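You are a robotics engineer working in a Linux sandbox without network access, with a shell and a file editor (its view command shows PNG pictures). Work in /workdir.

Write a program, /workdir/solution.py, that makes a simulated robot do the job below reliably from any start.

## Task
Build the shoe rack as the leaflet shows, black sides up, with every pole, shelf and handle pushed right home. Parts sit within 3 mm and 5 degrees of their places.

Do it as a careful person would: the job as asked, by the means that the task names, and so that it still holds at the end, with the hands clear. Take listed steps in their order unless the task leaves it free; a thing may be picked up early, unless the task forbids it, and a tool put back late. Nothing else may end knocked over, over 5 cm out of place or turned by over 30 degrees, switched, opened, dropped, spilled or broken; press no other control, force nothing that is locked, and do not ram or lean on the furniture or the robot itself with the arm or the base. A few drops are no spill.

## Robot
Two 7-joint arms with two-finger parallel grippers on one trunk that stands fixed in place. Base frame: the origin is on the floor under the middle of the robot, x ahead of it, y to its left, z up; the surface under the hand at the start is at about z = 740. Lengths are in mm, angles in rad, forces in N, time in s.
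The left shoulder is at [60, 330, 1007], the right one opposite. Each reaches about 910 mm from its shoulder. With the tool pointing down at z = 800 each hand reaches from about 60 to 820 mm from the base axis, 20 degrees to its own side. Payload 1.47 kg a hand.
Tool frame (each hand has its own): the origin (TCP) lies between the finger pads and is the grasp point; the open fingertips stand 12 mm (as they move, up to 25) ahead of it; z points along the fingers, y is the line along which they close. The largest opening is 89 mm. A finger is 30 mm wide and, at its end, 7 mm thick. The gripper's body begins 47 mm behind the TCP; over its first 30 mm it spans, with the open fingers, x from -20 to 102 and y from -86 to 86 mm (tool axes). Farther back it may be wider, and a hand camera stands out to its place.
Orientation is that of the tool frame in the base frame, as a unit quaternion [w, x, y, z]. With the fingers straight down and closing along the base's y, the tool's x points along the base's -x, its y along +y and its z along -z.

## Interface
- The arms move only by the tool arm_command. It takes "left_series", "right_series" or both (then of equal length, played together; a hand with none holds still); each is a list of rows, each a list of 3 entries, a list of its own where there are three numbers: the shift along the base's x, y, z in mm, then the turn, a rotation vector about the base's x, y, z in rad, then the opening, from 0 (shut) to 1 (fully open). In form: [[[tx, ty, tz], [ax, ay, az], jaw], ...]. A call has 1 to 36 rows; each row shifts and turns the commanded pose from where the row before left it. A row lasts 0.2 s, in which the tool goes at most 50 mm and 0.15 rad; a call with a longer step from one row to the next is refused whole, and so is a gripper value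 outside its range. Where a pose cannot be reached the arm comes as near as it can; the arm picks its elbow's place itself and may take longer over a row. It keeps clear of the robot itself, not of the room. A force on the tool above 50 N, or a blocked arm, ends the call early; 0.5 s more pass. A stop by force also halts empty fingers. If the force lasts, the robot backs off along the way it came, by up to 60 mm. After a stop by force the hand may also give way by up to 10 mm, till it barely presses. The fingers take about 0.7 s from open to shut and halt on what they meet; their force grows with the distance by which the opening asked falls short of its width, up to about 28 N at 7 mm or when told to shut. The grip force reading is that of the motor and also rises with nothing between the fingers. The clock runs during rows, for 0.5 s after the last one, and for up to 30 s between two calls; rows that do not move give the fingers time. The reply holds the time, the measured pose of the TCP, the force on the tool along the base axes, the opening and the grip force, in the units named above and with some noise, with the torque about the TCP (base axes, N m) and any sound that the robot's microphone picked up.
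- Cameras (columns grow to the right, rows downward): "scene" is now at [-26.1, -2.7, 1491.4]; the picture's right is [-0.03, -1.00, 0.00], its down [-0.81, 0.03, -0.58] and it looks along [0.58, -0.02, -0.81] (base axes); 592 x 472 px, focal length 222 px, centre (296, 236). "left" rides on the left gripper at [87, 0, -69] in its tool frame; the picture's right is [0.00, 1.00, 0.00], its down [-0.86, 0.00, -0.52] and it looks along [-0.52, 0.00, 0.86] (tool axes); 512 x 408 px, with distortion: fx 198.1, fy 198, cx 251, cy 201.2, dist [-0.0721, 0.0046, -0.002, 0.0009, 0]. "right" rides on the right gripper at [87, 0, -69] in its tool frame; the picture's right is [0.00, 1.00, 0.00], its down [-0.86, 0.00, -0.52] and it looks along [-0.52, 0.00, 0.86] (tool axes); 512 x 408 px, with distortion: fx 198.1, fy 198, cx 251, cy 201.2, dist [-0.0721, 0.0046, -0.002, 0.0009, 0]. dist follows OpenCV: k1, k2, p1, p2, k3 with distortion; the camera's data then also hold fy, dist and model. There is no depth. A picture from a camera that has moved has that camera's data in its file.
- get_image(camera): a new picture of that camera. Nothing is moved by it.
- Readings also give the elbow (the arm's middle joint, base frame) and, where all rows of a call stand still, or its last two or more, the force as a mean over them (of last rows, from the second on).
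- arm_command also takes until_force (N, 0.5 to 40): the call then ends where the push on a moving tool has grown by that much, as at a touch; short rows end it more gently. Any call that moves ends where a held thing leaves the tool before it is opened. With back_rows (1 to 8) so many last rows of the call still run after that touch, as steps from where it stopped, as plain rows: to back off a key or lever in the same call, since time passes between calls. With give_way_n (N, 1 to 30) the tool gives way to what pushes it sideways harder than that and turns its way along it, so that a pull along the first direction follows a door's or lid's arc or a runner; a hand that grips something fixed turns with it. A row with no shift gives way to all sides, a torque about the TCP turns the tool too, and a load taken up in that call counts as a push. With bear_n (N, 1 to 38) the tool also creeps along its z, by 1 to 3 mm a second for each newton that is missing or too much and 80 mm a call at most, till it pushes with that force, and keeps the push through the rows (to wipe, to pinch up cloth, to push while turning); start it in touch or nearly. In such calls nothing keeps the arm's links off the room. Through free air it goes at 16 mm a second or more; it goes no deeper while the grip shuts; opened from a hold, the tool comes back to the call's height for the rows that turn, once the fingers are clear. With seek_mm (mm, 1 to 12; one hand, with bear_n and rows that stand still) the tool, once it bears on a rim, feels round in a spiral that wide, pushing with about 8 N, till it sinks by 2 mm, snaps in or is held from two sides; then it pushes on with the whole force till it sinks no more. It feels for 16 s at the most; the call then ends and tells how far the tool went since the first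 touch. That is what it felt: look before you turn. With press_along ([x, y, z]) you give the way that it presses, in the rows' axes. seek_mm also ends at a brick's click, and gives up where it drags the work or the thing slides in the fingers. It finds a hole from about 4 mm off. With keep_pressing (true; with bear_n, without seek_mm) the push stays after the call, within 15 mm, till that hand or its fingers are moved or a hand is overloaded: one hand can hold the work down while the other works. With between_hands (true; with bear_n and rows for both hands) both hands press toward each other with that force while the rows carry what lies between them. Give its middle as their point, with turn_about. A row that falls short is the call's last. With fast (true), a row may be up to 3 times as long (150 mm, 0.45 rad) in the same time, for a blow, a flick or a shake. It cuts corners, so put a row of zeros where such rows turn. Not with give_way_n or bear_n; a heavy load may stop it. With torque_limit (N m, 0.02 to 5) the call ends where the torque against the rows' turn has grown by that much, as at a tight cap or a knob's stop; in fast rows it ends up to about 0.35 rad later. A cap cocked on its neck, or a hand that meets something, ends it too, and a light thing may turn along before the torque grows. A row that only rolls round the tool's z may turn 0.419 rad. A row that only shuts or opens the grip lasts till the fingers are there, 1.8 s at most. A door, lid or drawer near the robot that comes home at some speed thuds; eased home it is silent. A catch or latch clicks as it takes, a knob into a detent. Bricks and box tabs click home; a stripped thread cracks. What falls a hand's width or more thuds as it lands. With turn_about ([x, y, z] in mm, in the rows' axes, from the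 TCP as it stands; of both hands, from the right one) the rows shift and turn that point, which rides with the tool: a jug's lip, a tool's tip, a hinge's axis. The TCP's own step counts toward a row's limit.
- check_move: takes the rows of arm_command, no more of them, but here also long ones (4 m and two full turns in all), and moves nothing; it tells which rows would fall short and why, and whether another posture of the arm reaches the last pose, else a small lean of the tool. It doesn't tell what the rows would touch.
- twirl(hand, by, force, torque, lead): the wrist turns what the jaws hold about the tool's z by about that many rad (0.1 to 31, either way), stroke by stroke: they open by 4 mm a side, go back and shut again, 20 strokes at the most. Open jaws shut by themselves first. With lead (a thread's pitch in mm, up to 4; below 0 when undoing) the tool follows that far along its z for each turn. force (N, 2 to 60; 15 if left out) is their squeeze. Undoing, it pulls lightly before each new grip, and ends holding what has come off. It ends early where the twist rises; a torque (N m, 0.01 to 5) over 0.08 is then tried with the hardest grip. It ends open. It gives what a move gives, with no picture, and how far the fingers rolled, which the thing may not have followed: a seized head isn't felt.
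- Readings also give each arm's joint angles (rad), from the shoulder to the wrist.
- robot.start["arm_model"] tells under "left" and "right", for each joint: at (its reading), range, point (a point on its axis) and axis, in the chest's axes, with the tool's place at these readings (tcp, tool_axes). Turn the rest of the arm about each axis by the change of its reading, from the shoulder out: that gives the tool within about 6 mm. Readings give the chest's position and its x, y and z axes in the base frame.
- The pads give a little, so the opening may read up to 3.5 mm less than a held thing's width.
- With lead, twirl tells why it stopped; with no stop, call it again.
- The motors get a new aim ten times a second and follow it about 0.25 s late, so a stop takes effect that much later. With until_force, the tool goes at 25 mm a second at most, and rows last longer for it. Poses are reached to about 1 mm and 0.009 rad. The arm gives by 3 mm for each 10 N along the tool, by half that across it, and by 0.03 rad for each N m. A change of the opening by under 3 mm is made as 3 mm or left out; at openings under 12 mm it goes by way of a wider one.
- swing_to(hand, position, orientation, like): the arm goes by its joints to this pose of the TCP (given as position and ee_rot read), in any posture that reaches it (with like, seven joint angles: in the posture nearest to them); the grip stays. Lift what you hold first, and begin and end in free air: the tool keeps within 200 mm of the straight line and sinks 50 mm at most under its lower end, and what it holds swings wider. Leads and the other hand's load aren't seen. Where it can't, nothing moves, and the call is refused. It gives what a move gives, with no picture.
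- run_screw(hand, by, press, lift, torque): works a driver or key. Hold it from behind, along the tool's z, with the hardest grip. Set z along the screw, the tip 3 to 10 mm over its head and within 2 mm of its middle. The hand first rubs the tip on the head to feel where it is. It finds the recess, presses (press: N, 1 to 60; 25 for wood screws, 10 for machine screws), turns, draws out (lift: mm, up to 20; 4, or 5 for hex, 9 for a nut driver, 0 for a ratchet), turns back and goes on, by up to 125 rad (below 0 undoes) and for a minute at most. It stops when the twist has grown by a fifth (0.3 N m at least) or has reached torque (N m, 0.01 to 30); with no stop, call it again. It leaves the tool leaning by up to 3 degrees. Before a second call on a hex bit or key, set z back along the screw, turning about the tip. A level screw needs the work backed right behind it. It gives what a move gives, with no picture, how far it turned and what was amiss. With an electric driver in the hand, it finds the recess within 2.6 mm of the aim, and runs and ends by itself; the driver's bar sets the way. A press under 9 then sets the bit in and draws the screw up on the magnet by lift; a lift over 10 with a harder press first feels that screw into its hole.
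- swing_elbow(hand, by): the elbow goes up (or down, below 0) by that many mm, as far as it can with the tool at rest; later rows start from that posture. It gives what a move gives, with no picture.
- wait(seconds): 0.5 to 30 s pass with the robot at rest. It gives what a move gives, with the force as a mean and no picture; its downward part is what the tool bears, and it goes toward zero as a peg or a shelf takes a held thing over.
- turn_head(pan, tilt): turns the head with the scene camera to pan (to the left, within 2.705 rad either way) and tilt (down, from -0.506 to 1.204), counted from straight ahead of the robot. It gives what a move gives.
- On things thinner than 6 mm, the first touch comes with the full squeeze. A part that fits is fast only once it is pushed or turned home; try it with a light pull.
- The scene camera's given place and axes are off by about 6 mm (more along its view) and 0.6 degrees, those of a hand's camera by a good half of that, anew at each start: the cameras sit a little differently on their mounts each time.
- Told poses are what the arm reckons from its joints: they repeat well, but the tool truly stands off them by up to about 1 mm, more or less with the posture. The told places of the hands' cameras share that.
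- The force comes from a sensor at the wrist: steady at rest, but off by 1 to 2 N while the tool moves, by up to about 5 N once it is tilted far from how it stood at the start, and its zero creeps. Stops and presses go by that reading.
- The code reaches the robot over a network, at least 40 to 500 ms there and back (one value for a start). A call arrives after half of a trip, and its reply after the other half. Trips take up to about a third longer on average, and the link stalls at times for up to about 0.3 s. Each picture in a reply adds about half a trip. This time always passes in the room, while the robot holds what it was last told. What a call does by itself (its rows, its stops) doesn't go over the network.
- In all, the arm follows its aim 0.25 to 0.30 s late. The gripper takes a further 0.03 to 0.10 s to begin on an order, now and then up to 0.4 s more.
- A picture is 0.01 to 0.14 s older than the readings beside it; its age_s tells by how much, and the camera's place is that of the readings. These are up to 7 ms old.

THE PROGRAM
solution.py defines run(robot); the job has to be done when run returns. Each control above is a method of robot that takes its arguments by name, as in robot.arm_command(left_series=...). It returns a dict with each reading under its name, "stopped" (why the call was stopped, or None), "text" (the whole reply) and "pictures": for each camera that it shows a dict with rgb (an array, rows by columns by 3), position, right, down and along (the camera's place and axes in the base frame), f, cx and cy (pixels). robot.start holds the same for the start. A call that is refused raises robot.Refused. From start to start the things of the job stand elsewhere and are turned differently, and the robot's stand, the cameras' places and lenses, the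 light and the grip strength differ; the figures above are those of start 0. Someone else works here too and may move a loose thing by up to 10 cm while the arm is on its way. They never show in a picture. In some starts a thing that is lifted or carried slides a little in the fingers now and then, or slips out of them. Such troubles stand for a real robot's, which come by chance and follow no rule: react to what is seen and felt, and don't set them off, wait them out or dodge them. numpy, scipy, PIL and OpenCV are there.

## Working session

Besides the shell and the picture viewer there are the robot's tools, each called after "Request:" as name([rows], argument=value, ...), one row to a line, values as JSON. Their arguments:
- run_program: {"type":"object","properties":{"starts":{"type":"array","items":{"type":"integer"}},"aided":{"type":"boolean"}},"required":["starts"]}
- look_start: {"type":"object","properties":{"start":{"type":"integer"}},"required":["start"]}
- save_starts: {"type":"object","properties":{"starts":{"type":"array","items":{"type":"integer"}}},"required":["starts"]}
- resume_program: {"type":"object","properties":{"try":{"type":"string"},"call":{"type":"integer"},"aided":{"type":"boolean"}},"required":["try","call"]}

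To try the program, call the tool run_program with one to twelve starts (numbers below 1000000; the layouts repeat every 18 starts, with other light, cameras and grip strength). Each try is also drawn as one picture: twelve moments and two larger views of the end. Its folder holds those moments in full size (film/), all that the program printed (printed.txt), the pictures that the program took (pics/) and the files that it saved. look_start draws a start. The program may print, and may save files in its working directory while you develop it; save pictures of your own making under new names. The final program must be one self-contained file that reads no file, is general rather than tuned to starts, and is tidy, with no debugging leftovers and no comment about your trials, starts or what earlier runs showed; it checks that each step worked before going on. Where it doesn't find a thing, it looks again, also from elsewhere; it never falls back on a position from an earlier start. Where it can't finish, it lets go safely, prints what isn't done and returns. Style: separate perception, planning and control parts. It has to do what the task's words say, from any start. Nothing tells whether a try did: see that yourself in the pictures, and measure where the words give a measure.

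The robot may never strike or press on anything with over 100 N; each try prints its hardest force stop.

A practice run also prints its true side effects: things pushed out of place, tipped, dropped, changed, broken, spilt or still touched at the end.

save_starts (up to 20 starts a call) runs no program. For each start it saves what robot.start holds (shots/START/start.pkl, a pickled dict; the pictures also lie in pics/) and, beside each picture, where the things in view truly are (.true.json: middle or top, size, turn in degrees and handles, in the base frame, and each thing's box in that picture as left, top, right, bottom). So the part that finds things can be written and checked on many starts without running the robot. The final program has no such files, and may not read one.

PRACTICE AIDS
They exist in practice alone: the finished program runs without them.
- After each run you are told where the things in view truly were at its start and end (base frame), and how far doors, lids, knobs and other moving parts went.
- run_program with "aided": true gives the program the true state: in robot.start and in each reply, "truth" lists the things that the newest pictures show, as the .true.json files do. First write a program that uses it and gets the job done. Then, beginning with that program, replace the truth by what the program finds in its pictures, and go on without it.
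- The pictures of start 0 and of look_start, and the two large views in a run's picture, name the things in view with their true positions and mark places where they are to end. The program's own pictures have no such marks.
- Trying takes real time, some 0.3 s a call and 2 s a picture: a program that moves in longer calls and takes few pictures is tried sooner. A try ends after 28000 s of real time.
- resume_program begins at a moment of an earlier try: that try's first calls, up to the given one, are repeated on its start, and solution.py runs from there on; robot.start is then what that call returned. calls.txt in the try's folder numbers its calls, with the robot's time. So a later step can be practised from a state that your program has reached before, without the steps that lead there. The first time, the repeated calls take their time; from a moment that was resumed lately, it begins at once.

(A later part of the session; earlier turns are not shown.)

```bash
cd /workdir && cat src/a_head.py src/b_see.py
```

```text
"""Builds a three-tier shoe rack with two arms.

The file has four parts: perception (finding parts in pictures), planning (choosing hand poses that
can be reached and keep clear), control (moving, gripping and pressing) and the job itself.
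Lengths are in mm, angles in rad and forces in N. A pose is a 4 x 4 matrix.
"""
import contextlib
import functools
import itertools

import cv2
import numpy as np
from scipy.optimize import least_squares
from scipy.spatial.transform import Rotation

HANDS = ("left", "right")
SIDE = {"left": 1, "right": -1}
OTHER = {"left": "right", "right": "left"}
AHEAD, LEFT, UP = np.eye(3)
DEG = np.pi / 180

# Sizes of the parts.
TABLE_Z = 740.0
HALF_SPAN = 101.5        # from the middle of a rack's end to a socket; panels and handles match it
HALF_LENGTH = 203.0      # from the middle of a shelf to an end bar
SHELF_HEIGHT = 46.0
SOCKET_BORE = 5.25
SOCKET_DEPTH = 16.5
CLOTH_TOP = 30.0
CLOTH_END = 183.5
END_BAR_TOP = 33.0
END_BAR_WIDTH = 12.0
POLE_LENGTH = 158.0
POLE_RADIUS = 5.0
PANEL_HEIGHT = 120.0
SLEEVE_BORE = 7.5
SLEEVE_RADIUS = 9.5
HANDLE_HEIGHT = 53.0     # from the collars' seats to the middle of the bar
HANDLE_RADIUS = 7.5
HANDLE_BEND = 20.0
COLLAR_RADIUS = 8.5
COLLAR_LENGTH = 20.5
PEG_LENGTH = 16.0
BLOCK_SIZE = (50.0, 400.0, 38.0)
BLOCK_FLOOR = 6.0
HOLE_PITCH = 50.0
HOLE_RADIUS = 5.5
STAND_SIZE = (250.0, 80.0, 12.0)
PANEL_PITCH = 50.0
LEAFLET_SIZE = (10.0, 480.0, 300.0)
LEAFLET_LEAN = 25 * DEG
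TIER = SHELF_HEIGHT + POLE_LENGTH - 2 * SOCKET_DEPTH


class Mishap(Exception):
    """Something went otherwise than planned; the step may still be done by trying again."""


class Miss(Mishap):
    """A part did not find its way onto the rack."""


class Slip(Mishap):
    """A part has left the hand."""


# ======================================================================================
# Geometry
# ======================================================================================

def unit(v):
    v = np.asarray(v, float)
    return v / np.maximum(np.linalg.norm(v, axis=-1, keepdims=True), 1e-9)


def shift(*offset):
    pose = np.eye(4)
    pose[:3, 3] = np.hstack(offset)
    return pose


def turn(rotation_vector, about=(0, 0, 0)):
    pose = np.eye(4)
    pose[:3, :3] = Rotation.from_rotvec(rotation_vector).as_matrix()
    pose[:3, 3] = about - pose[:3, :3] @ about
    return pose


def frame(origin, z, x):
    """The pose at origin with this z axis and its x axis as near to x as can be."""
    z = unit(z)
    y = unit(np.cross(z, x))
    pose = shift(origin)
    pose[:3, :3] = np.column_stack([np.cross(y, z), y, z])
    return pose


def level(origin, yaw):
    return shift(origin) @ turn(yaw * UP)


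def nudge(pose, step, pivot=(0, 0, 0)):
    """The pose after a small shift and a turn about a pivot, all given in its own axes."""
    return pose @ shift(step[:3]) @ turn(step[3:], pivot)


def inverse(pose):
    return np.linalg.inv(pose)


def place(pose, points):
    return np.asarray(points, float) @ pose[:3, :3].T + pose[:3, 3]


def origin_of(pose):
    return pose[:3, 3].copy()


def yaw_of(pose):
    return np.arctan2(pose[1, 0], pose[0, 0])


def moved_to(pose, origin):
    return shift(origin - pose[:3, 3]) @ pose


def difference(start, end):
    """The shift and the turn, in base axes, that lead from one pose to another."""
    return end[:3, 3] - start[:3, 3], Rotation.from_matrix(end[:3, :3] @ start[:3, :3].T).as_rotvec()


def blend(start, end, share):
    offset, rotation = difference(start, end)
    return shift(share * offset) @ turn(share * rotation, start[:3, 3]) @ start


def spaced(a, b, step):
    """Points from a to b, about step apart."""
    count = int(np.linalg.norm(np.subtract(b, a)) / step) + 2
    return np.linspace(a, b, count)


def corner(x_sign, y_sign, z=SHELF_HEIGHT):
    """A socket's place in the frame of a shelf: x across it, y along it, z up from its feet."""
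    return np.array([x_sign * HALF_SPAN, y_sign * HALF_LENGTH, z])


def shelf_between(near, far, near_side, across):
    """The pose of a shelf from the middles of its ends, at socket height, and the direction across it."""
    along = unit(near - far) * near_side
    return frame(near, np.cross(across, along), np.cross(along, np.cross(across, along))) @ shift(-corner(0, near_side))


def hole_in_block(hole, z=BLOCK_SIZE[2]):
    """A hole's place in the frame of the block; the holes are counted from the left."""
    return np.array([0, (3.5 - hole) * HOLE_PITCH, z])


CORNERS = list(itertools.product((-1, 1), (1, -1)))


# ======================================================================================
# Perception
# ======================================================================================

LIGHT, WOOD = 0, 1


class View:
    """A picture with its camera: samples brightness and wood colour at points in space."""

    def __init__(self, picture, pose=None):
        self.pose = self.told_pose(picture) if pose is None else pose
        self.focal = np.array([picture["f"], picture.get("fy", picture["f"])], np.float32)
        self.centre = np.array([picture["cx"], picture["cy"]], np.float32)
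        self.distortion = [float(k) for k in picture.get("dist", np.zeros(5))]
        rgb = np.asarray(picture["rgb"], np.float32)
        light = rgb.mean(axis=2)
        bright = np.percentile(light, 85)
        white = np.median(rgb[light > 0.8 * bright], axis=0)
        smooth = cv2.GaussianBlur(rgb / white, (0, 0), 0.7)
        wood = (smooth[..., 0] - smooth[..., 2]) / (smooth[..., 0] + smooth[..., 2] + 0.15)
        self.layers = np.dstack([light / bright, 2 * wood]).astype(np.float32)

    @staticmethod
    def told_pose(picture):
        return frame(picture["position"], picture["along"], picture["right"])

    @property
    def eye(self):
        return origin_of(self.pose)

    def project(self, points):
        """Pixel positions of points; far outside the picture for those behind the camera."""
        local = (np.asarray(points, np.float32) - self.eye.astype(np.float32)) @ self.pose[:3, :3].astype(np.float32)
        depth = np.maximum(local[..., 2], 1e-2)
        x, y = np.clip(local[..., 0] / depth, -2.4, 2.4), np.clip(local[..., 1] / depth, -2.4, 2.4)
        k1, k2, p1, p2, k3 = self.distortion
        r2 = x * x + y * y
        gain = 1 + r2 * (k1 + r2 * (k2 + r2 * k3)) + 2 * (p1 * y + p2 * x)
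        return np.stack([x * gain + p2 * r2, y * gain + p1 * r2], axis=-1) * self.focal + self.centre

    def sample(self, pixels, layer):
        """Values at rows of pixel positions, from the layer named for each row; NaN where unseen."""
        pixels = np.ascontiguousarray(pixels, np.float32)
        values = cv2.remap(self.layers, pixels, None, cv2.INTER_LINEAR, borderValue=(np.nan, np.nan))
        return np.where(np.reshape(layer, (-1, 1)) == WOOD, values[..., WOOD], values[..., LIGHT])

    def hide(self, points):
        """Leaves out the part of the picture that a convex body with these corners covers."""
        hull = cv2.convexHull(np.round(self.project(points)).astype(np.int32))
        cv2.fillConvexPoly(self.layers, hull, (np.nan, np.nan))

    def hide_gripper(self, tool, opening):
        tip = fingertip_reach(opening)
        for sign in (1, -1):
            for half_width, part in ((15.5, [(0, tip), (8, tip), (0, tip - 45), (8, tip - 45)]),
                                     (9, [(0, tip - 14), (14, tip - 14), (0, tip - 45), (18, tip - 45)]),
                                     (13, [(0, tip - 42), (22, tip - 42), (-5, -50), (48, -50), (48, -43)])):
                points = [(x, sign * max(opening / 2 + y, 0), z) for y, z in part for x in (-half_width, half_width)]
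                self.hide(place(tool, points))
        for y in range(-90, 90, 20):
            self.hide(place(tool, list(itertools.product((-22, 22), (y, y + 20), (-46, -70)))))


def fingertip_reach(opening):
    """How far the fingertips stand ahead of the TCP."""
    return 24 - 12 * (opening / 89) ** 2


# An outline is an array with a row for each bit of edge: its place, the direction in which the
# picture gets brighter (or more wood-coloured) across it, and the layer that shows it.

def edges(points, directions, layer=LIGHT):
    points, directions = np.broadcast_arrays(points, unit(directions))
    return np.column_stack([points, directions, np.full(len(points), layer)])


def ring_edges(centre, radius, count=20, layer=LIGHT):
    """A level circle that is darker inside."""
    angles = np.arange(count) * 2 * np.pi / count
    outward = np.column_stack([np.cos(angles), np.sin(angles), 0 * angles])
    return edges(centre + radius * outward, outward, layer)


def tube_edges(a, b, radius, eye, bright, step=6):
    points = spaced(a, b, step)
    across = unit(np.cross(np.subtract(b, a), points - eye))
    sense = -1 if bright else 1
    return np.vstack([edges(points + s * radius * across, sense * s * across) for s in (1, -1)])


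def dome_edges(centre, axis, radius, eye, bright, count=9):
    """The rounded end of a tube that points along axis."""
    across = unit(np.cross(axis, centre - eye))
    forward = unit(np.cross(centre - eye, across))
    angles = np.linspace(0.15, np.pi - 0.15, count)[:, None]
    outward = np.cos(angles) * across + np.sin(angles) * forward
    return edges(centre + radius * outward, -outward if bright else outward)


def board_outline(size, eye, step=16):
    """The silhouette of a wooden box that stands on its frame's origin."""
    rows = []
    for axis, sign in itertools.product((0, 1), (1, -1)):
        outward, along = sign * np.eye(3)[axis], np.eye(3)[1 - axis]
        facing = eye @ outward > size[axis] / 2
        middle = outward * size[axis] / 2 + (0 if facing else size[2]) * UP
        half = along * (size[1 - axis] / 2 - 5)
        rows.append(edges(spaced(middle - half, middle + half, min(step, size[1 - axis] / 6)), -outward, WOOD))
    return np.vstack(rows)


def block_outline(eye, empty_holes=()):
    holes = [ring_edges(hole_in_block(hole), HOLE_RADIUS) for hole in empty_holes]
    return np.vstack([board_outline(BLOCK_SIZE, eye)] + holes)


def pole_tops_outline(eye, full_holes):
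    """The block with the rounded tops of its poles, which mirror no wood."""
    tops = [hole_in_block(hole, BLOCK_FLOOR + POLE_LENGTH - POLE_RADIUS) for hole in full_holes]
    return np.vstack([board_outline(BLOCK_SIZE, eye)] + [ring_edges(top, POLE_RADIUS, 8, WOOD) for top in tops])


def stand_outline(eye):
    return board_outline(STAND_SIZE, eye)


def cloth_outline(eye):
    rows = []
    for sign in (1, -1):
        rows.append(edges(spaced((-85, sign * CLOTH_END, CLOTH_TOP), (85, sign * CLOTH_END, CLOTH_TOP), 12), sign * LEFT))
        rod = tube_edges((sign * 91, -172, 24), (sign * 91, 172, 24), 6, eye, bright=False, step=20)
        rows.append(rod[rod[:, 3] * sign > 0])
    return np.vstack(rows)


def end_bar_outline(side, step):
    ys = {edge: side * HALF_LENGTH + edge * END_BAR_WIDTH / 2 for edge in (1, -1)}
    return np.vstack([edges(spaced((-78, y, END_BAR_TOP), (78, y, END_BAR_TOP), step), -edge * LEFT) for edge, y in ys.items()])


def shelf_outline(eye, open_sockets=()):
    rings = [ring_edges(corner(*signs), SOCKET_BORE) for signs in open_sockets]
    return np.vstack([cloth_outline(eye), end_bar_outline(1, 12), end_bar_outline(-1, 12)] + rings)


def rack_end_outline(eye, side, fitted):
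    """The cloth's long edges in one half of a shelf, with the end bar and the panel or handle that stands there."""
    cloth = cloth_outline(eye)
    rows = [cloth[(cloth[:, 1] * side > -40) & (np.abs(cloth[:, 1]) < 180)]]
    if fitted == "panel":
        rows += [tube_edges(corner(x, side, SHELF_HEIGHT + 45), corner(x, side, SHELF_HEIGHT + PANEL_HEIGHT),
                            SLEEVE_RADIUS, eye, bright=False) for x in (1, -1)]
    else:
        rows.append(end_bar_outline(side, 8))
    if fitted == "handle":
        bar = [corner(x, side, SHELF_HEIGHT + HANDLE_HEIGHT) for x in (0.6, -0.6)]
        rows.append(tube_edges(*bar, HANDLE_RADIUS, eye, bright=True, step=4))
    return np.vstack(rows)


def half_handle_outline(eye, leg):
    """In a handle's frame, x leads from between the collars' seats to the bar, and y along the bar."""
    y = leg * HALF_SPAN
    parts = ((POLE_RADIUS - PEG_LENGTH, -5, POLE_RADIUS), (2, COLLAR_LENGTH - 2, COLLAR_RADIUS),
             (COLLAR_LENGTH + 3, HANDLE_HEIGHT - HANDLE_BEND, HANDLE_RADIUS))
    rows = [tube_edges((start, y, 0), (end, y, 0), radius, eye, True, 3) for start, end, radius in parts]
    rows.append(tube_edges((HANDLE_HEIGHT, leg * 3, 0), (HANDLE_HEIGHT, y - leg * HANDLE_BEND, 0), HANDLE_RADIUS, eye, True, 5))
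    return np.vstack(rows + [dome_edges(np.array([POLE_RADIUS - PEG_LENGTH, y, 0]), -AHEAD, POLE_RADIUS, eye, True)])


def handle_outline(eye):
    return np.vstack([half_handle_outline(eye, leg) for leg in (1, -1)])


def search(view, outline, poses, width, contrast=0.12):
    """Scores each pose by how clearly the outline shows there, width mm to either side of its edges."""
    rows = outline(place(inverse(poses[len(poses) // 2]), view.eye))
    scores = []
    for batch in np.array_split(np.asarray(poses, np.float32), len(poses) // 2000 + 1):
        sides = []
        for sense in (1, -1):
            points = np.column_stack([rows[:, :3] + sense * width * rows[:, 3:6], np.ones(len(rows))])
            placed = (points.astype(np.float32) @ batch[:, :3].reshape(-1, 4).T).reshape(len(rows), -1, 3)
            sides.append(view.sample(view.project(placed), rows[:, 6]))
        scores.append(np.nan_to_num(np.tanh((sides[0] - sides[1]) / contrast)).mean(axis=0))
    return np.concatenate(scores)


def poses_around(pose, reach, step, yaw_reach=0.0, yaw_step=1.0):
    """A grid of poses shifted in a pose's own xy plane and turned about its z."""
    def grid(limit, stride):
        return np.arange(-int(limit / stride), int(limit / stride) + 1) * stride

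    xs, ys = (grid(limit, step) for limit in np.broadcast_to(reach, 2))
    offsets = np.array(list(itertools.product(xs, ys, [0]))) @ pose[:3, :3].T
    turned = np.array([pose @ turn(yaw * UP) for yaw in grid(yaw_reach, yaw_step)])
    poses = np.repeat(turned[:, None], len(offsets), axis=1)
    poses[:, :, :3, 3] += offsets
    return poses.reshape(-1, 4, 4)


def best_pose(view, outline, poses, width, contrast=0.12):
    scores = search(view, outline, poses, width, contrast)
    return poses[np.argmax(scores)], float(scores.max())


def measure_edges(view, rows, pose, reach):
    """For each bit of edge: its place, its normal in the picture, the offset (px) and strength found."""
    points = place(pose, rows[:, :3])
    pixels = view.project(points)
    normals = rows[:, 3:6] @ pose[:3, :3].T
    across = view.project(points + 0.5 * normals) - pixels
    sight = unit(points - view.eye)
    tangents = np.where(np.abs(rows[:, 5:6]) < 1e-9, np.cross(pose[:3, 2], normals), np.cross(sight, normals))
    along = unit(view.project(points + 0.5 * unit(tangents)) - pixels)
    across = unit(across - along * np.sum(across * along, axis=1, keepdims=True))
    offsets = np.arange(-reach - 1.5, reach + 1.51, 0.5)
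    spots = pixels[:, None] + offsets[:, None] * across[:, None]
    profile = sum(view.sample(spots + k * along[:, None], rows[:, 6]) for k in (-0.7, 0, 0.7)) / 3
    seen = np.isfinite(profile).all(axis=1)
    profile = np.nan_to_num(profile)
    slope = (profile[:, 4:] + profile[:, 3:-1] - profile[:, 1:-3] - profile[:, :-4]) / 3
    offsets = offsets[2:-2]
    is_peak = (slope[:, 1:-1] >= slope[:, :-2]) & (slope[:, 1:-1] >= slope[:, 2:])
    appeal = is_peak * np.sqrt(np.maximum(slope[:, 1:-1], 0)) * np.exp(-0.5 * (offsets[1:-1] / reach) ** 2)
    peak = np.argmax(appeal, axis=1) + 1
    before, top, after = (slope[np.arange(len(rows)), peak + k] for k in (-1, 0, 1))
    found = offsets[peak] + 0.25 * np.clip((after - before) / np.maximum(2 * top - before - after, 1e-9), -1, 1)
    strength = np.where(appeal.max(axis=1) > 0, top, 0)
    return points[seen], across[seen], found[seen], strength[seen]


def edge_equations(view, outline, pose, reach, pivot):
    """For each bit of edge in the view: how far (px) it moves with each step of the pose, its offset and its strength."""
    probes = np.repeat([0.5, 2e-3], 3)
    points, across, offsets, strength = measure_edges(view, outline(place(inverse(pose), view.eye)), pose, reach)
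    local = place(inverse(pose), points)
    moves = [view.project(place(nudge(pose, probe, pivot), local)) - view.project(points) for probe in np.diag(probes)]
    return np.einsum("kni,ni->nk", moves, across) / probes, offsets, strength


def fit(view, outline, pose, spread, reaches=(4, 3, 2, 1.5, 1.5), faint=0.02, pivot=(0, 0, 0), more_views=()):
    """Draws a pose onto the edges in the view.

    spread says how far the pose may be off along and about its own axes. Blur shifts all edges to
    their bright or dark side alike, so that shift is fitted too. Returns the pose and the share of
    the outline that edges back.
    """
    views, start, change, backed = [view, *more_views], pose, np.zeros(7), 0.0
    for reach in reaches:
        equations = [edge_equations(each, outline, pose, reach, pivot) for each in views]
        slopes, offsets, strength = map(np.concatenate, zip(*equations))
        slopes = np.column_stack([slopes * spread, np.full(len(offsets), 0.4)])
        weights = strength ** 2 / (strength ** 2 + faint ** 2)
        step, change[6] = np.zeros(7), 0
        for scale in (reach, reach / 2, reach / 2.5, reach / 2.5):
            trust = weights / (1 + ((offsets - slopes @ step) / scale) ** 2) ** 2 / 0.5 ** 2
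            step = np.linalg.solve(slopes.T * trust @ slopes + np.eye(7), slopes.T * trust @ offsets - change)
        change += step
        pose = nudge(start, change[:6] * spread, pivot)
        backed = np.sum(weights * (np.abs(offsets - slopes @ step) < 0.8))
    return pose, float(backed / sum(len(outline(place(inverse(pose), each.eye))) for each in views))


def find_on_table(view, outline, guess, reach, yaw_reach, step=6.0, contrast=0.12):
    """Searches round a guess for a thing that lies on the table. Returns its pose and a score."""
    pose, score = best_pose(view, outline, poses_around(guess, reach, step, yaw_reach, step / 150), step, contrast)
    pose, _ = best_pose(view, outline, poses_around(pose, step, step / 3, step / 150, step / 450), step / 2, contrast)
    pose, _ = fit(view, outline, pose, (3, 3, 0, 0, 0, 0.02), (3, 2, 2))
    return pose, score


def find_block(view, guess, full_holes):
    """The pose of the block, or None. Its ends may merge with a stand, so the poles settle its place lengthwise."""
    pose, score = find_on_table(view, block_outline, guess, 110, 10 * DEG, 5, 0.3)
    with_tops = functools.partial(pole_tops_outline, full_holes=full_holes)
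    pose, _ = best_pose(view, with_tops, poses_around(pose, (0, 60), 1.0), 4, 0.3)
    return fit(view, block_outline, pose, (2, 2, 0, 0, 0, 0.005), (2, 1.5))[0] if score > 0.5 else None


def find_stand(view, guess):
    """The pose of a panel stand, or None."""
    pose, score = find_on_table(view, stand_outline, guess, 70, 10 * DEG, 5, 0.3)
    return pose if score > 0.4 else None


def find_bore(view, guess, radius, reach, rim=1.6, contrast=0.15):
    """The middle of a dark, level opening near a guess and at the guess's height, or None."""
    def mouth(eye):
        return ring_edges(np.zeros(3), radius)

    pose, score = best_pose(view, mouth, poses_around(shift(guess), reach, 1.0), rim, contrast)
    if score < 0.7:
        return None
    pose, _ = best_pose(view, mouth, poses_around(pose, 2, 0.5), rim / 2, 2 * contrast)
    pose, support = fit(view, mouth, pose, (2, 2, 0, 0, 0, 0), (2, 1.5, 1.5), faint=contrast / 7.5)
    return origin_of(pose) if support > 0.65 else None


def find_sockets(view, shelf, reach, corners=CORNERS):
    """The sockets of a shelf that the view shows, by corner."""
    found = {signs: find_bore(view, place(shelf, corner(*signs)), SOCKET_BORE, reach) for signs in corners}
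    return {signs: spot for signs, spot in found.items() if spot is not None}


def find_panel(view, guess, reach):
    """The pose of the middle of an upright panel's top edge, by the mouths of its sleeves, or None."""
    local = [(-HALF_SPAN, 0, 0), (HALF_SPAN, 0, 0)]
    mouths = [find_bore(view, spot, SLEEVE_BORE, reach, 1.1, 0.04) for spot in place(guess, local)]
    if mouths[0] is None or mouths[1] is None or abs(np.linalg.norm(mouths[1] - mouths[0]) - 2 * HALF_SPAN) > 4:
        return None
    return match_level(guess, local, mouths, np.ones(2))


def match_level(pose, local, seen, weights):
    """Shifts and turns a pose about the vertical so that its local points fall on those seen."""
    placed, seen = place(pose, local), np.asarray(seen)
    middle, seen_middle = (np.average(points, axis=0, weights=weights) for points in (placed, seen))
    a, b = placed - middle, seen - seen_middle
    yaw = np.arctan2(weights @ np.cross(a, b)[:, 2], weights @ np.sum(a[:, :2] * b[:, :2], axis=1) + 1e-9)
    return shift((seen_middle - middle) * (1, 1, 0)) @ turn(yaw * UP, middle) @ pose


def settle_on_sockets(view, shelf, sockets):
    """The shelf's pose that agrees with the sockets seen; near ones count most."""
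    weights = np.array([np.linalg.norm(spot - view.eye) ** -4 for spot in sockets.values()])
    return match_level(shelf, [corner(*signs) for signs in sockets], list(sockets.values()), weights / weights.sum())


def find_shelf_outline(view, guess, reach=120, yaw_reach=15 * DEG):
    """A level shelf, by its cloth and then its end bars. Returns the pose and the share backed by edges."""
    pose, _ = find_on_table(view, cloth_outline, guess, reach, yaw_reach)
    pose, _ = best_pose(view, shelf_outline, poses_around(pose, (4, 80), 2.0, 0.01, 0.005), 2.5)
    return fit(view, shelf_outline, pose, (3, 3, 0, 0, 0, 0.02), (3, 2, 1.5))


def find_rack_end(view, guess, side, fitted):
    """A level shelf that is roughly known, by its end under the camera. Returns the pose and the share backed."""
    outline = functools.partial(rack_end_outline, side=side, fitted=fitted)
    pose, _ = best_pose(view, outline, poses_around(guess, (0, 140 if fitted == "handle" else 16), 0.5), 2.5, 0.3)
    return fit(view, outline, pose, (2, 2, 0, 0, 0, 0.005), (2, 1.5, 1.5), pivot=corner(0, side))


def find_held_shelf(view, guess, held_side):
    """The pose of a shelf that hangs by one end bar, from a view of its other end, or None."""
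    far = [signs for signs in CORNERS if signs[1] != held_side]
    outline, pivot = functools.partial(shelf_outline, open_sockets=far), corner(0, held_side, END_BAR_TOP)
    candidates = []
    for pitches in np.split(np.arange(-40, 40) * 0.005 * held_side, 10):
        steps = itertools.product(np.arange(-4.5, 4.6, 1.5), pitches, np.arange(-0.04, 0.041, 0.004))
        poses = np.array([nudge(guess, (0, y, 0, pitch, 0, yaw), pivot) for y, pitch, yaw in steps])
        pose, _ = best_pose(view, outline, poses, 2.0)
        candidates.append(fit(view, outline, pose, (1, 2, 1, 0.02, 0.01, 0.02), (3, 2, 1.5), pivot=pivot))
    for pose, _ in sorted(candidates, key=lambda candidate: -candidate[1])[:3]:
        sockets = find_sockets(view, pose, 3, far)
        if len(sockets) == 2 and abs(np.linalg.norm(np.subtract(*sockets.values())) - 2 * HALF_SPAN) < 3:
            return settle_on_sockets(view, pose, sockets)
    return None


def find_shelf(view, guess, reach=120, yaw_reach=15 * DEG):
    """A level shelf, by its outline and then its sockets. Returns the pose and the sockets, or None."""
    pose, _ = find_shelf_outline(view, guess, reach, yaw_reach)
    sockets = find_sockets(view, pose, 8)
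    while len(sockets) >= 2:
        settled = settle_on_sockets(view, pose, sockets)
        misfit = {signs: np.linalg.norm(place(settled, corner(*signs)) - spot) / np.linalg.norm(spot - view.eye)
                  for signs, spot in sockets.items()}
        worst = max(misfit, key=misfit.get)
        if misfit[worst] < 0.02:
            return settled, sockets
        del sockets[worst]
    return None


def find_shelf_roughly(view, guess):
    """Like find_shelf for a camera that is not yet calibrated, to which the shelf may seem higher or lower."""
    finds = [find for rise in (0, -9, 9) if (find := find_shelf(view, shift(rise * UP) @ guess))]
    if not finds:
        return None
    pose, sockets = max(finds, key=lambda find: len(find[1]))
    return shift((guess[2, 3] - pose[2, 3]) * UP) @ pose, sockets


def find_handle(view, guess, reach, yaw_reach):
    """The pose of a handle that lies on the table, or None."""
    pose, score = find_on_table(view, handle_outline, guess, reach, yaw_reach, 5.0, 0.06)
    return pose if score > 0.55 else None


def shows_handle_at(view, pose, leg):
    """Whether the half of a handle with this leg shows where the pose puts it."""
    return search(view, functools.partial(half_handle_outline, leg=leg), np.array([pose]), 4.0, 0.06)[0] > 0.6


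def find_held_handle(view, guess, leg):
    """The pose of a handle that is held by its bar, from one leg in front of a dark shelf, or None.

    So near the camera, any error of its mount shows. The outline may therefore shift freely, but of
    that fit only the slide along the bar is kept, and the roll round it as far as it is beyond doubt.
    """
    outline, pivot = functools.partial(half_handle_outline, leg=leg), np.array([HANDLE_HEIGHT, leg * 60, 0])
    fits = []
    for rolls in np.split(np.arange(-21, 21) * 0.02, 7):
        steps = itertools.product(np.arange(-3, 3.1, 1.5), np.arange(-16, 16.1, 1.0), rolls)
        pose, _ = best_pose(view, outline, np.array([nudge(guess, (x, y, 0, 0, roll, 0), pivot) for x, y, roll in steps]), 1.5)
        pose, support = fit(view, outline, pose, (3, 3, 3, 0.01, 0.05, 0.01), (6, 4, 3, 3, 3), pivot=pivot)
        change = inverse(guess) @ pose
        fits.append((support, place(change, pivot)[1] - pivot[1], difference(np.eye(4), change)[1][1]))
    support, slide, roll = max(fits, key=lambda found: found[0] - abs(found[2]) / 2)
    roll -= np.clip(roll, -1.5 * DEG, 1.5 * DEG)
    return nudge(guess, (0, slide, 0, 0, roll, 0), pivot) if support > 0.55 else None


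def solve_mount(sightings, shelf):
    """How a hand camera truly sits, from its sightings of a shelf's sockets from several poses.

    A sighting is the camera's assumed pose, a corner and the direction to it in the camera's axes.
    Returns the step from the assumed pose to the true one, the shelf's pose and the typical misfit.
    """
    def shelf_at(values):
        return nudge(shelf, (values[6], values[7], 0, 0, 0, values[8]))

    def misfits(values):
        gaps = []
        for camera, signs, direction in sightings:
            spot = place(inverse(nudge(camera, values[:6])) @ shelf_at(values), corner(*signs))
            gaps.append((unit(spot) - direction) * 250)
        return np.concatenate(gaps + [values[:3] / 12, values[3:6] / 0.02])

    result = least_squares(misfits, np.zeros(9), loss="cauchy", f_scale=0.7, x_scale=[1, 1, 1] + [4e-3] * 3 + [1, 1, 4e-3])
    return result.x[:6], shelf_at(result.x), float(np.median(np.linalg.norm(result.fun[:-6].reshape(-1, 3), axis=1)))


class Cameras:
    """Takes pictures. A hand camera's pose is the hand's pose with the camera's mount on it."""

    def __init__(self, robot, tools):
        self.robot = robot
        self.head = np.array(robot.start["head pan, tilt"])
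        self.mount = {hand: inverse(tools[hand]) @ View.told_pose(robot.start["pictures"][hand]) for hand in HANDS}

    def overview(self, pan=0.0, tilt=0.0):
        """A picture from the head, turned by this much from how it stood at the start."""
        aim = np.add(self.robot.start["head pan, tilt"], (pan, tilt))
        if np.abs(aim - self.head).max() > 0.01:
            self.robot.turn_head(pan=float(aim[0]), tilt=float(np.clip(aim[1], -0.5, 1.2)))
            self.head = aim
        return View(self.robot.get_image(camera="scene")["pictures"]["scene"])

    def from_hand(self, hand, tool, opening):
        view = View(self.robot.get_image(camera=hand)["pictures"][hand], tool @ self.mount[hand])
        view.hide_gripper(tool, opening)
        return view
```

```bash
cd /workdir && cat src/c_plan.py src/d_move.py
```

```text
# ======================================================================================
# Planning
# ======================================================================================

UPPER_ARM, FOREARM = 297.7, 351.1
WRIST_BACK, WRIST_ASIDE = 247.0, 76.0
EASY_STRETCH, FAIR_STRETCH, FULL_STRETCH = 600.0, 615.0, 636.0   # from the shoulder to the wrist
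EASY_FOLD, FULL_FOLD = 128.0, 108.0
CAMERA_IN_TOOL = np.array([87.0, 0.0, -69.0])


class Layout:
    """Where the parts are believed to be, and what of the rack stands."""

    def __init__(self):
        self.rack = None          # pose of the base shelf
        self.block = self.leaflet = None
        self.full_holes = list(range(8))
        self.spare_shelves, self.stands, self.spare_handles = {}, {}, {}
        self.full_slots = {hand: [-1, 1] for hand in HANDS}
        self.top_level = 0
        self.rack_poles, self.rack_panels, self.rack_handles = [], [], []

    def fence_off_leaflet(self):
        """The leaflet leans back from behind the left spare shelf, to the left of the block."""
        to_rack = inverse(self.rack)
        behind = place(to_rack @ self.spare_shelves["left"], [corner(*signs) for signs in CORNERS])[:, 0].max()
        beside = place(to_rack @ self.block, (0, BLOCK_SIZE[1] / 2, 0))[1]
        self.leaflet = self.rack @ shift(behind + 15, beside + 20 + LEAFLET_SIZE[1] / 2, 0) @ turn(LEAFLET_LEAN * LEFT)

    def shelf(self, storey):
        return self.rack @ shift(0, 0, storey * TIER)

    def socket(self, storey, signs):
        return place(self.shelf(storey), corner(*signs))

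    def open_sockets(self, storey):
        return [signs for signs in CORNERS if (storey, signs) not in self.rack_poles and signs[1] not in self.rack_handles]

    def pole_top(self, storey, signs):
        return self.socket(storey, signs) + (POLE_LENGTH - SOCKET_DEPTH) * UP

    def rack_end(self, storey, side):
        """The pose midway between the mouths of the two sockets at one end of a shelf."""
        return self.shelf(storey) @ shift(0, side * HALF_LENGTH, SHELF_HEIGHT)

    def topmost_at(self, side):
        """What stands on this end of the top shelf, apart from poles."""
        return "handle" if side in self.rack_handles else "panel" if (self.top_level, side) in self.rack_panels else None

    def hole_floor(self, hole):
        return place(self.block, hole_in_block(hole, BLOCK_FLOOR))

    def empty_holes(self):
        return [hole for hole in range(8) if hole not in self.full_holes]

    def slot(self, hand, slot):
        """The pose of the middle of a panel's top edge; slot 1 is the one further from the rack."""
        return self.stands[hand] @ shift(0, slot * SIDE[hand] * PANEL_PITCH / 2, STAND_SIZE[2] + PANEL_HEIGHT)

    def boxes(self):
        """Everything that is in the way, by name: the pose of its foot's middle, and its size."""
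        pole = (2 * POLE_RADIUS + 4, 2 * POLE_RADIUS + 4, POLE_LENGTH)
        shelf = (2 * HALF_SPAN + 17, 2 * HALF_LENGTH + 17, SHELF_HEIGHT)
        panel = (2 * (HALF_SPAN + SLEEVE_RADIUS), 2 * SLEEVE_RADIUS, PANEL_HEIGHT)
        boxes = {"table": (shift(600, 0, TABLE_Z - 40), (860, 1800, 40))}
        if self.rack is None:
            return boxes
        boxes["block"] = (self.block, BLOCK_SIZE)
        boxes["leaflet"] = (self.leaflet, LEAFLET_SIZE)
        boxes.update({("hole", hole): (shift(self.hole_floor(hole)), pole) for hole in self.full_holes})
        boxes.update({("spare", hand): (pose, shelf) for hand, pose in self.spare_shelves.items()})
        for hand, slots in self.full_slots.items():
            boxes.update({("slot", hand, slot): (self.slot(hand, slot) @ shift(-PANEL_HEIGHT * UP), panel) for slot in slots})
        boxes.update({("shelf", storey): (self.shelf(storey), shelf) for storey in range(self.top_level + 1)})
        for storey, signs in self.rack_poles:
            boxes["pole", storey, signs] = (shift(self.pole_top(storey, signs) - POLE_LENGTH * UP), pole)
        boxes.update({("panel", storey, side): (self.rack_end(storey, side), panel) for storey, side in self.rack_panels})
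        boxes.update({("handle", side): (self.rack_end(2, side), panel[:2] + (62,)) for side in self.rack_handles})
        return boxes


def tool_pose(tcp, heading, tilt):
    """Fingers down, the camera toward heading; with tilt the fingers lean that way too."""
    ahead = np.array([np.cos(heading), np.sin(heading), 0])
    return frame(tcp, np.sin(tilt) * ahead - np.cos(tilt) * UP, np.cos(tilt) * ahead + np.sin(tilt) * UP)


def viewing_pose(target, heading, tilt, distance, off_axis=22 * DEG):
    """The tool pose from which the hand's camera sees target, that far off the fingers' direction."""
    sight = CAMERA_IN_TOOL + distance * np.array([-np.sin(off_axis), 0, np.cos(off_axis)])
    return tool_pose(target, heading, tilt) @ shift(-sight)


def stages(start, route, most_turn=0.7):
    """Cuts a route into parts, none of which turns the hand by much more than most_turn."""
    stage, turned = [], 0.0
    for goal in route:
        angle = np.linalg.norm(difference(start, goal)[1])
        count = int(angle / most_turn) + 1
        for k in range(count):
            if stage and turned + angle / count > most_turn:
                yield stage
                stage, turned = [], 0.0
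            stage.append(blend(start, goal, (k + 1) / count))
            turned += angle / count
        start = goal
    yield stage


def tilts_near(liked, least, most):
    """Tilts between two limits in degrees, each with a cost that grows away from the liked one."""
    return {tilt * DEG: abs(tilt - liked) / 2.5 for tilt in range(least, most + 1, 5)}


def hand_balls(opening):
    """Balls (x, y, z, radius) in the tool frame that cover the gripper and its camera."""
    tip, gap = fingertip_reach(opening), opening / 2
    balls = [(92, 0, -80, 20), (60, 0, -106, 10), (0, 0, -195, 41), (0, 0, -247, 48), (0, 0, -68, 25)]
    for s in (1, -1):
        balls += [(x, s * (gap + 3.5), tip - 5, 5) for x in (-10, 10)]
        balls += [(x, s * (gap + 6), tip - 22, 8) for x in (-8, 8)]
        balls += [(0, s * (gap + 9), tip - 42, 14), (0, s * (gap + 26), -48, 14), (0, s * (46 + 0.6 * gap), -52, 13)]
        balls += [(-43, s * 8, z, 15) for z in (-86, -106)]
        balls += [(0, s * 27, -70, 26), (0, s * 20, -110, 32), (0, s * 10, -150, 39)]
    return np.array(balls, float)


def rod_balls(a, b, radius):
    points = spaced(a, b, max(2 * radius, 20))
    return np.column_stack([points, np.full(len(points), radius)])


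class Planner:
    """Chooses among hand poses and ways by how well the arm reaches and keeps clear."""

    def __init__(self, robot, layout):
        self.layout = layout
        chest = np.array(robot.start["chest position"])
        self.shoulder = {hand: chest + robot.start["arm_model"][hand]["point"][0] for hand in HANDS}

    def bearing(self, hand, point):
        """The direction from the shoulder to a point, seen from above."""
        offset = point - self.shoulder[hand]
        return np.arctan2(offset[1], offset[0])

    def wrists(self, hand, poses):
        along = poses[..., :3, 2]
        back = poses[..., :3, 3] - WRIST_BACK * along
        home = self.shoulder[hand] - back
        return back + WRIST_ASIDE * unit(home - along * np.sum(home * along, axis=-1, keepdims=True))

    def stretch(self, hand, poses):
        return np.linalg.norm(self.wrists(hand, poses) - self.shoulder[hand], axis=-1)

    def elbow_droop(self, hand, pose, elbow):
        """How far the elbow is under the highest place that it can have with the hand at this pose."""
        line = unit(self.wrists(hand, pose) - self.shoulder[hand])
        arm = elbow - self.shoulder[hand]
        bulge = arm - line * (arm @ line)
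        return np.linalg.norm(bulge) * np.hypot(line[0], line[1]) - bulge[2]

    def balls(self, hand, poses, opening, load=None):
        """For each pose, balls that cover the hand, what it holds, the wrist and the forearm."""
        local = hand_balls(opening) if load is None else np.vstack([hand_balls(opening), load])
        centres = np.einsum("nij,kj->nki", poses[:, :3, :3], local[:, :3]) + poses[:, None, :3, 3]
        wrists = self.wrists(hand, poses)
        home = unit(self.shoulder[hand] - wrists)
        rise = unit(UP - home * home[:, 2:])
        span = self.stretch(hand, poses)[:, None]
        angle = np.arccos(np.clip((FOREARM ** 2 + span ** 2 - UPPER_ARM ** 2) / (2 * FOREARM * span), -1, 1)) + 0.15
        lengths = np.array([0, 60, 120, 180, 240, 300])[None, :, None]
        arm = wrists[:, None] + lengths * (np.cos(angle) * home + np.sin(angle) * rise)[:, None]
        return np.concatenate([centres, arm], axis=1), np.concatenate([local[:, 3], [56, 50, 48, 48, 52, 56]])

    def gaps(self, hand, poses, opening, load=None, ignore=()):
        """For each pose, the least distance between the arm with its load and anything else."""
        centres, radii = self.balls(hand, poses, opening, load)
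        least = np.full(len(poses), np.inf)
        for name, (foot, size) in self.layout.boxes().items():
            if name not in ignore:
                outside = np.abs(place(inverse(foot @ shift(0, 0, size[2] / 2)), centres)) - np.divide(size, 2)
                distance = np.linalg.norm(np.maximum(outside, 0), axis=-1) + np.minimum(outside.max(axis=-1), 0)
                least = np.minimum(least, (distance - radii).min(axis=1))
        return least

    def strain(self, hand, path, opening, load=None, ignore=(), margin=25.0):
        """What speaks against a path: coming near things, and stretching or folding the arm far."""
        poses = [path[0]]
        for start, end in zip(path, path[1:]):
            offset, rotation = difference(start, end)
            count = int(max(np.linalg.norm(offset) / 25, np.linalg.norm(rotation) / 0.12)) + 1
            poses += [blend(start, end, (k + 1) / count) for k in range(count)]
        poses = np.array(poses)
        gaps, stretch = self.gaps(hand, poses, opening, load, ignore), self.stretch(hand, poses)
        crowding = np.sum(np.maximum(margin - gaps, 0) ** 2) / margin + 100 * max(4 - gaps.min(), 0)
        effort = max(stretch.max() - EASY_STRETCH, EASY_FOLD - stretch.min(), 0)
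        excess = max(stretch.max() - FULL_STRETCH, FULL_FOLD - stretch.min(), 0)
        return crowding + effort ** 2 / 30 + 100 * excess

    def within_reach(self, hand, pose, most_tilt=0):
        """The pose, tilted by up to most_tilt degrees and then drawn toward the shoulder, as far as the arm needs."""
        home = unit((self.shoulder[hand] - origin_of(pose)) * (1, 1, 0))
        for _ in range(most_tilt // 5):
            if self.stretch(hand, pose) > FAIR_STRETCH:
                pose = turn(5 * DEG * np.cross(UP, home), origin_of(pose)) @ pose
        for _ in range(3):
            pose = shift(home * max(self.stretch(hand, pose) - FAIR_STRETCH, 0)) @ pose
        return pose

    def route(self, hand, start, goal, opening, load=None, ignore=()):
        """Poses that lead from start to goal: straight, or up and over."""
        routes = [[goal]]
        for rise, most_tilt in itertools.product((0, 40, 80, 130, 180, 240), (0, 30)):
            height = max(start[2, 3], goal[2, 3]) + rise
            over = [self.within_reach(hand, shift((height - pose[2, 3]) * UP) @ pose, most_tilt) for pose in (start, goal)]
            routes.append(over + [goal])

        def cost(route):
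            length = np.linalg.norm(np.diff([origin_of(pose) for pose in [start] + route], axis=0), axis=1).sum()
            return length / 10 + self.strain(hand, [start] + route, opening, load, ignore, margin=45.0)

        return min(routes, key=cost)

    def best_stance(self, hand, point, path_for, opening, manners, ignore=(), swings=(0, -15, 15, -30, 30, -50, 50, -75, 75)):
        """The heading and manner for working at a point; path_for gives the poses that they lead to.

        manners holds the choices other than the heading, such as tilts, each with what speaks against it.
        """
        def cost(stance):
            swing, manner = stance
            path = path_for(self.bearing(hand, point) + swing * DEG, manner)
            return abs(swing) / 5 + manners[manner] + self.strain(hand, path, opening, None, ignore)

        swing, manner = min(itertools.product(swings, manners), key=cost)
        return self.bearing(hand, point) + swing * DEG, manner

    def best_hold(self, hand, holds, paths, opening, ignore=()):
        """Of the hand's poses on a part, in order of liking, the one that suits the part's paths best."""
        def cost(index):
            return 2 * index + sum(self.strain(hand, [pose @ holds[index] for pose in path], opening, None, ignore)
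                                   for path in paths)

        return holds[min(range(len(holds)), key=cost)]

    def rest(self, hand):
        """A pose off to the hand's side, clear of the rack and of the other arm."""
        y = SIDE[hand] * 400.0 if self.layout.rack is None else self.layout.rack[1, 3] + SIDE[hand] * 440.0
        tcp = np.array([300.0, y, 1180.0])
        return tool_pose(tcp, self.bearing(hand, tcp), 0)


# ======================================================================================
# Control
# ======================================================================================

FULL_OPENING = 89.0
MAX_ROWS = 36


class Load:
    """A part in a hand."""

    def __init__(self, tool, part, rods, source, width):
        self.taken_at = tool                   # the hand's pose when it gripped
        self.pose = inverse(tool) @ part       # the part's pose in the tool frame
        self.rods = rods                       # (start, end, radius) of rods that cover it, in its own frame
        self.source = source                   # its name in the layout
        self.width = width                     # the opening read when it is held

    def balls(self):
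        return np.vstack([rod_balls(*place(self.pose, [a, b]), radius) for a, b, radius in self.rods])


class Arms:
    """Moves the hands. Rows count from the commanded pose, so that pose is tracked as the aim."""

    def __init__(self, robot):
        self.robot = robot
        self.reading = robot.start
        self.aim = {hand: self.pose(hand) for hand in HANDS}
        self.jaw = {hand: 1.0 for hand in HANDS}
        self.load = {hand: None for hand in HANDS}

    def pose(self, hand):
        w, x, y, z = self.reading[hand + "_ee_rot"]
        return shift(self.reading[hand + "_position"]) @ turn(Rotation.from_quat([x, y, z, w]).as_rotvec())

    def force(self, hand):
        return np.array(self.reading[hand + "_contact_force"], float)

    def opening(self, hand):
        return self.reading[hand + "_opening"]

    def elbow(self, hand):
        return np.array(self.reading[hand + "_elbow"], float)

    def is_twisted(self, hand):
        """Whether the upper arm has rolled far round, which it may when it passes through the upright."""
        return abs(self.reading[hand + "_joint angles"][2]) > 0.7

    def send(self, hand, rows, **options):
        """Plays rows. Returns False if they were cut short, and raises if a part was lost."""
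        for first in range(0, len(rows), MAX_ROWS):
            self.reading = self.robot.arm_command(**{hand + "_series": rows[first:first + MAX_ROWS]}, **options)
            cut_short = self.reading["stopped"] or "out of reach" in self.reading["text"]
            if cut_short:
                self.aim[hand] = self.pose(hand)
            self.check_loads()
            if cut_short:
                return False
        return True

    def check_loads(self):
        for hand, load in self.load.items():
            if load and self.opening(hand) < load.width / 2:
                self.load[hand] = None
                raise Slip(f"the part slipped out of the {hand} hand")

    def follow(self, hand, path, stride=40.0, twist=0.13, **options):
        """Goes through poses in straight lines, at stride mm a row. Returns False if stopped."""
        rows = []
        for goal in path:
            offset, rotation = difference(self.aim[hand], goal)
            count = int(max(np.linalg.norm(offset) / stride, np.linalg.norm(rotation) / twist)) + 1
            rows += [[(offset / count).tolist(), (rotation / count).tolist(), self.jaw[hand]]] * count
            if goal is not path[-1]:
                rows.append(self.still(hand))
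            self.aim[hand] = goal
        return self.send(hand, rows, **options)

    def still(self, hand):
        return [[0, 0, 0], [0, 0, 0], self.jaw[hand]]

    def travel(self, hand, path, stride=40.0, twist=0.13):
        """Goes through free air, and makes sure that the hand arrives."""
        for _ in range(3):
            self.follow(hand, path, stride, twist)
            offset, rotation = difference(self.pose(hand), path[-1])
            if self.reading["stopped"]:
                raise Mishap(f"the {hand} arm was stopped on its way: {self.reading['stopped']}")
            if np.linalg.norm(offset) < 2 and np.linalg.norm(rotation) < 0.015:
                return
            self.aim[hand], path = self.pose(hand), path[-1:]
        if np.linalg.norm(offset) > 6:
            raise Mishap(f"the {hand} arm did not get to where it was sent")

    def move_by(self, hand, offset, stride=15.0, **options):
        return self.follow(hand, [shift(offset) @ self.aim[hand]], stride, **options)

    def align(self, hand, goal, points, tolerance=0.4):
        """Corrects the hand until these points of the tool frame are where goal would put them."""
        points = np.atleast_2d(points)
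        for _ in range(4):
            placed, wanted = place(self.pose(hand), points), place(goal, points)
            if np.linalg.norm(placed - wanted, axis=1).max() < tolerance:
                return
            rotation = difference(self.pose(hand), goal)[1] * (len(points) > 1)
            fix = shift(np.mean(wanted - placed, axis=0)) @ turn(rotation, placed.mean(axis=0))
            self.follow(hand, [fix @ self.aim[hand]], 10.0)

    def grip(self, hand, opening):
        """Sets the opening in mm (0 grips firmly), and returns the opening read."""
        self.jaw[hand] = min(opening / FULL_OPENING, 1.0)
        self.send(hand, [self.still(hand)] * 3)
        return self.opening(hand)

    def take(self, hand, part, rods, source, widths):
        """Grips a part. Returns whether the opening is one of those that fit it."""
        width = self.grip(hand, 0)
        if widths[0] < width < widths[1]:
            self.load[hand] = Load(self.pose(hand), part, rods, source, width)
        return self.load[hand] is not None

    def release(self, hand, opening):
        self.load[hand] = None
        self.grip(hand, opening)

    def touch(self, hand, offset, force=3.0, stride=2.0):
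        """Moves by offset till the hand meets something. Returns whether it did."""
        return not self.move_by(hand, offset, stride, until_force=force)

    def press(self, hand, point, force, lowest, free_force):
        """Pushes a point of the tool frame straight down, till the force or the height is reached.

        The arm gives sideways under load, which is made up for at each step. Returns the point's
        height at the end; the push stays on.
        """
        start = self.pose(hand)
        for _ in range(20):
            pose = self.pose(hand)
            spot, push = place(pose, point), self.force(hand)[2] - free_force[2]
            if push > force - 3 or spot[2] < lowest + 0.3:
                break
            sink = np.clip((force - push) / 2.8, 1, 8)
            drift = (place(start, point) - spot) * (1, 1, 0)
            fix = shift(drift - sink * UP) @ turn(difference(pose, start)[1], spot)
            if not self.follow(hand, [fix @ self.aim[hand]], 3.0):
                break
        return place(self.pose(hand), point)[2]

    def ease_off(self, hand):
        self.follow(hand, [self.pose(hand)], 6.0)

    def steady_force(self, hand):
        self.send(hand, [self.still(hand)] * 4)
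        return self.force(hand)

    def is_held_back(self, hand, free_force, drag=1.4):
        """Tries what the hand holds with a light pull upward, and goes back down."""
        start, held_back = self.aim[hand], False
        for rise in (4, 7, 10):
            if not held_back:
                self.follow(hand, [shift(rise * UP) @ start], 2.0)
                held_back = free_force[2] - self.steady_force(hand)[2] > drag
        self.follow(hand, [start], 2.0)
        return held_back

    def swing_to(self, hand, pose, bearing):
        """Goes by the joints to a pose with the camera outward, with the elbow right above the arm."""
        x, y, z, w = Rotation.from_matrix(pose[:3, :3]).as_quat()
        upright = [-SIDE[hand] * bearing, -0.5, 0.0, 1.9, 0.0, 1.7, 0.0]
        try:
            self.reading = self.robot.swing_to(hand=hand, position=origin_of(pose).tolist(), orientation=[w, x, y, z],
                                               like=upright)
            self.aim[hand] = self.pose(hand)
        except self.robot.Refused:
            self.travel(hand, [pose])

    def raise_elbow(self, hand):
        with contextlib.suppress(self.robot.Refused):
            self.reading = self.robot.swing_elbow(hand=hand, by=250)
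```

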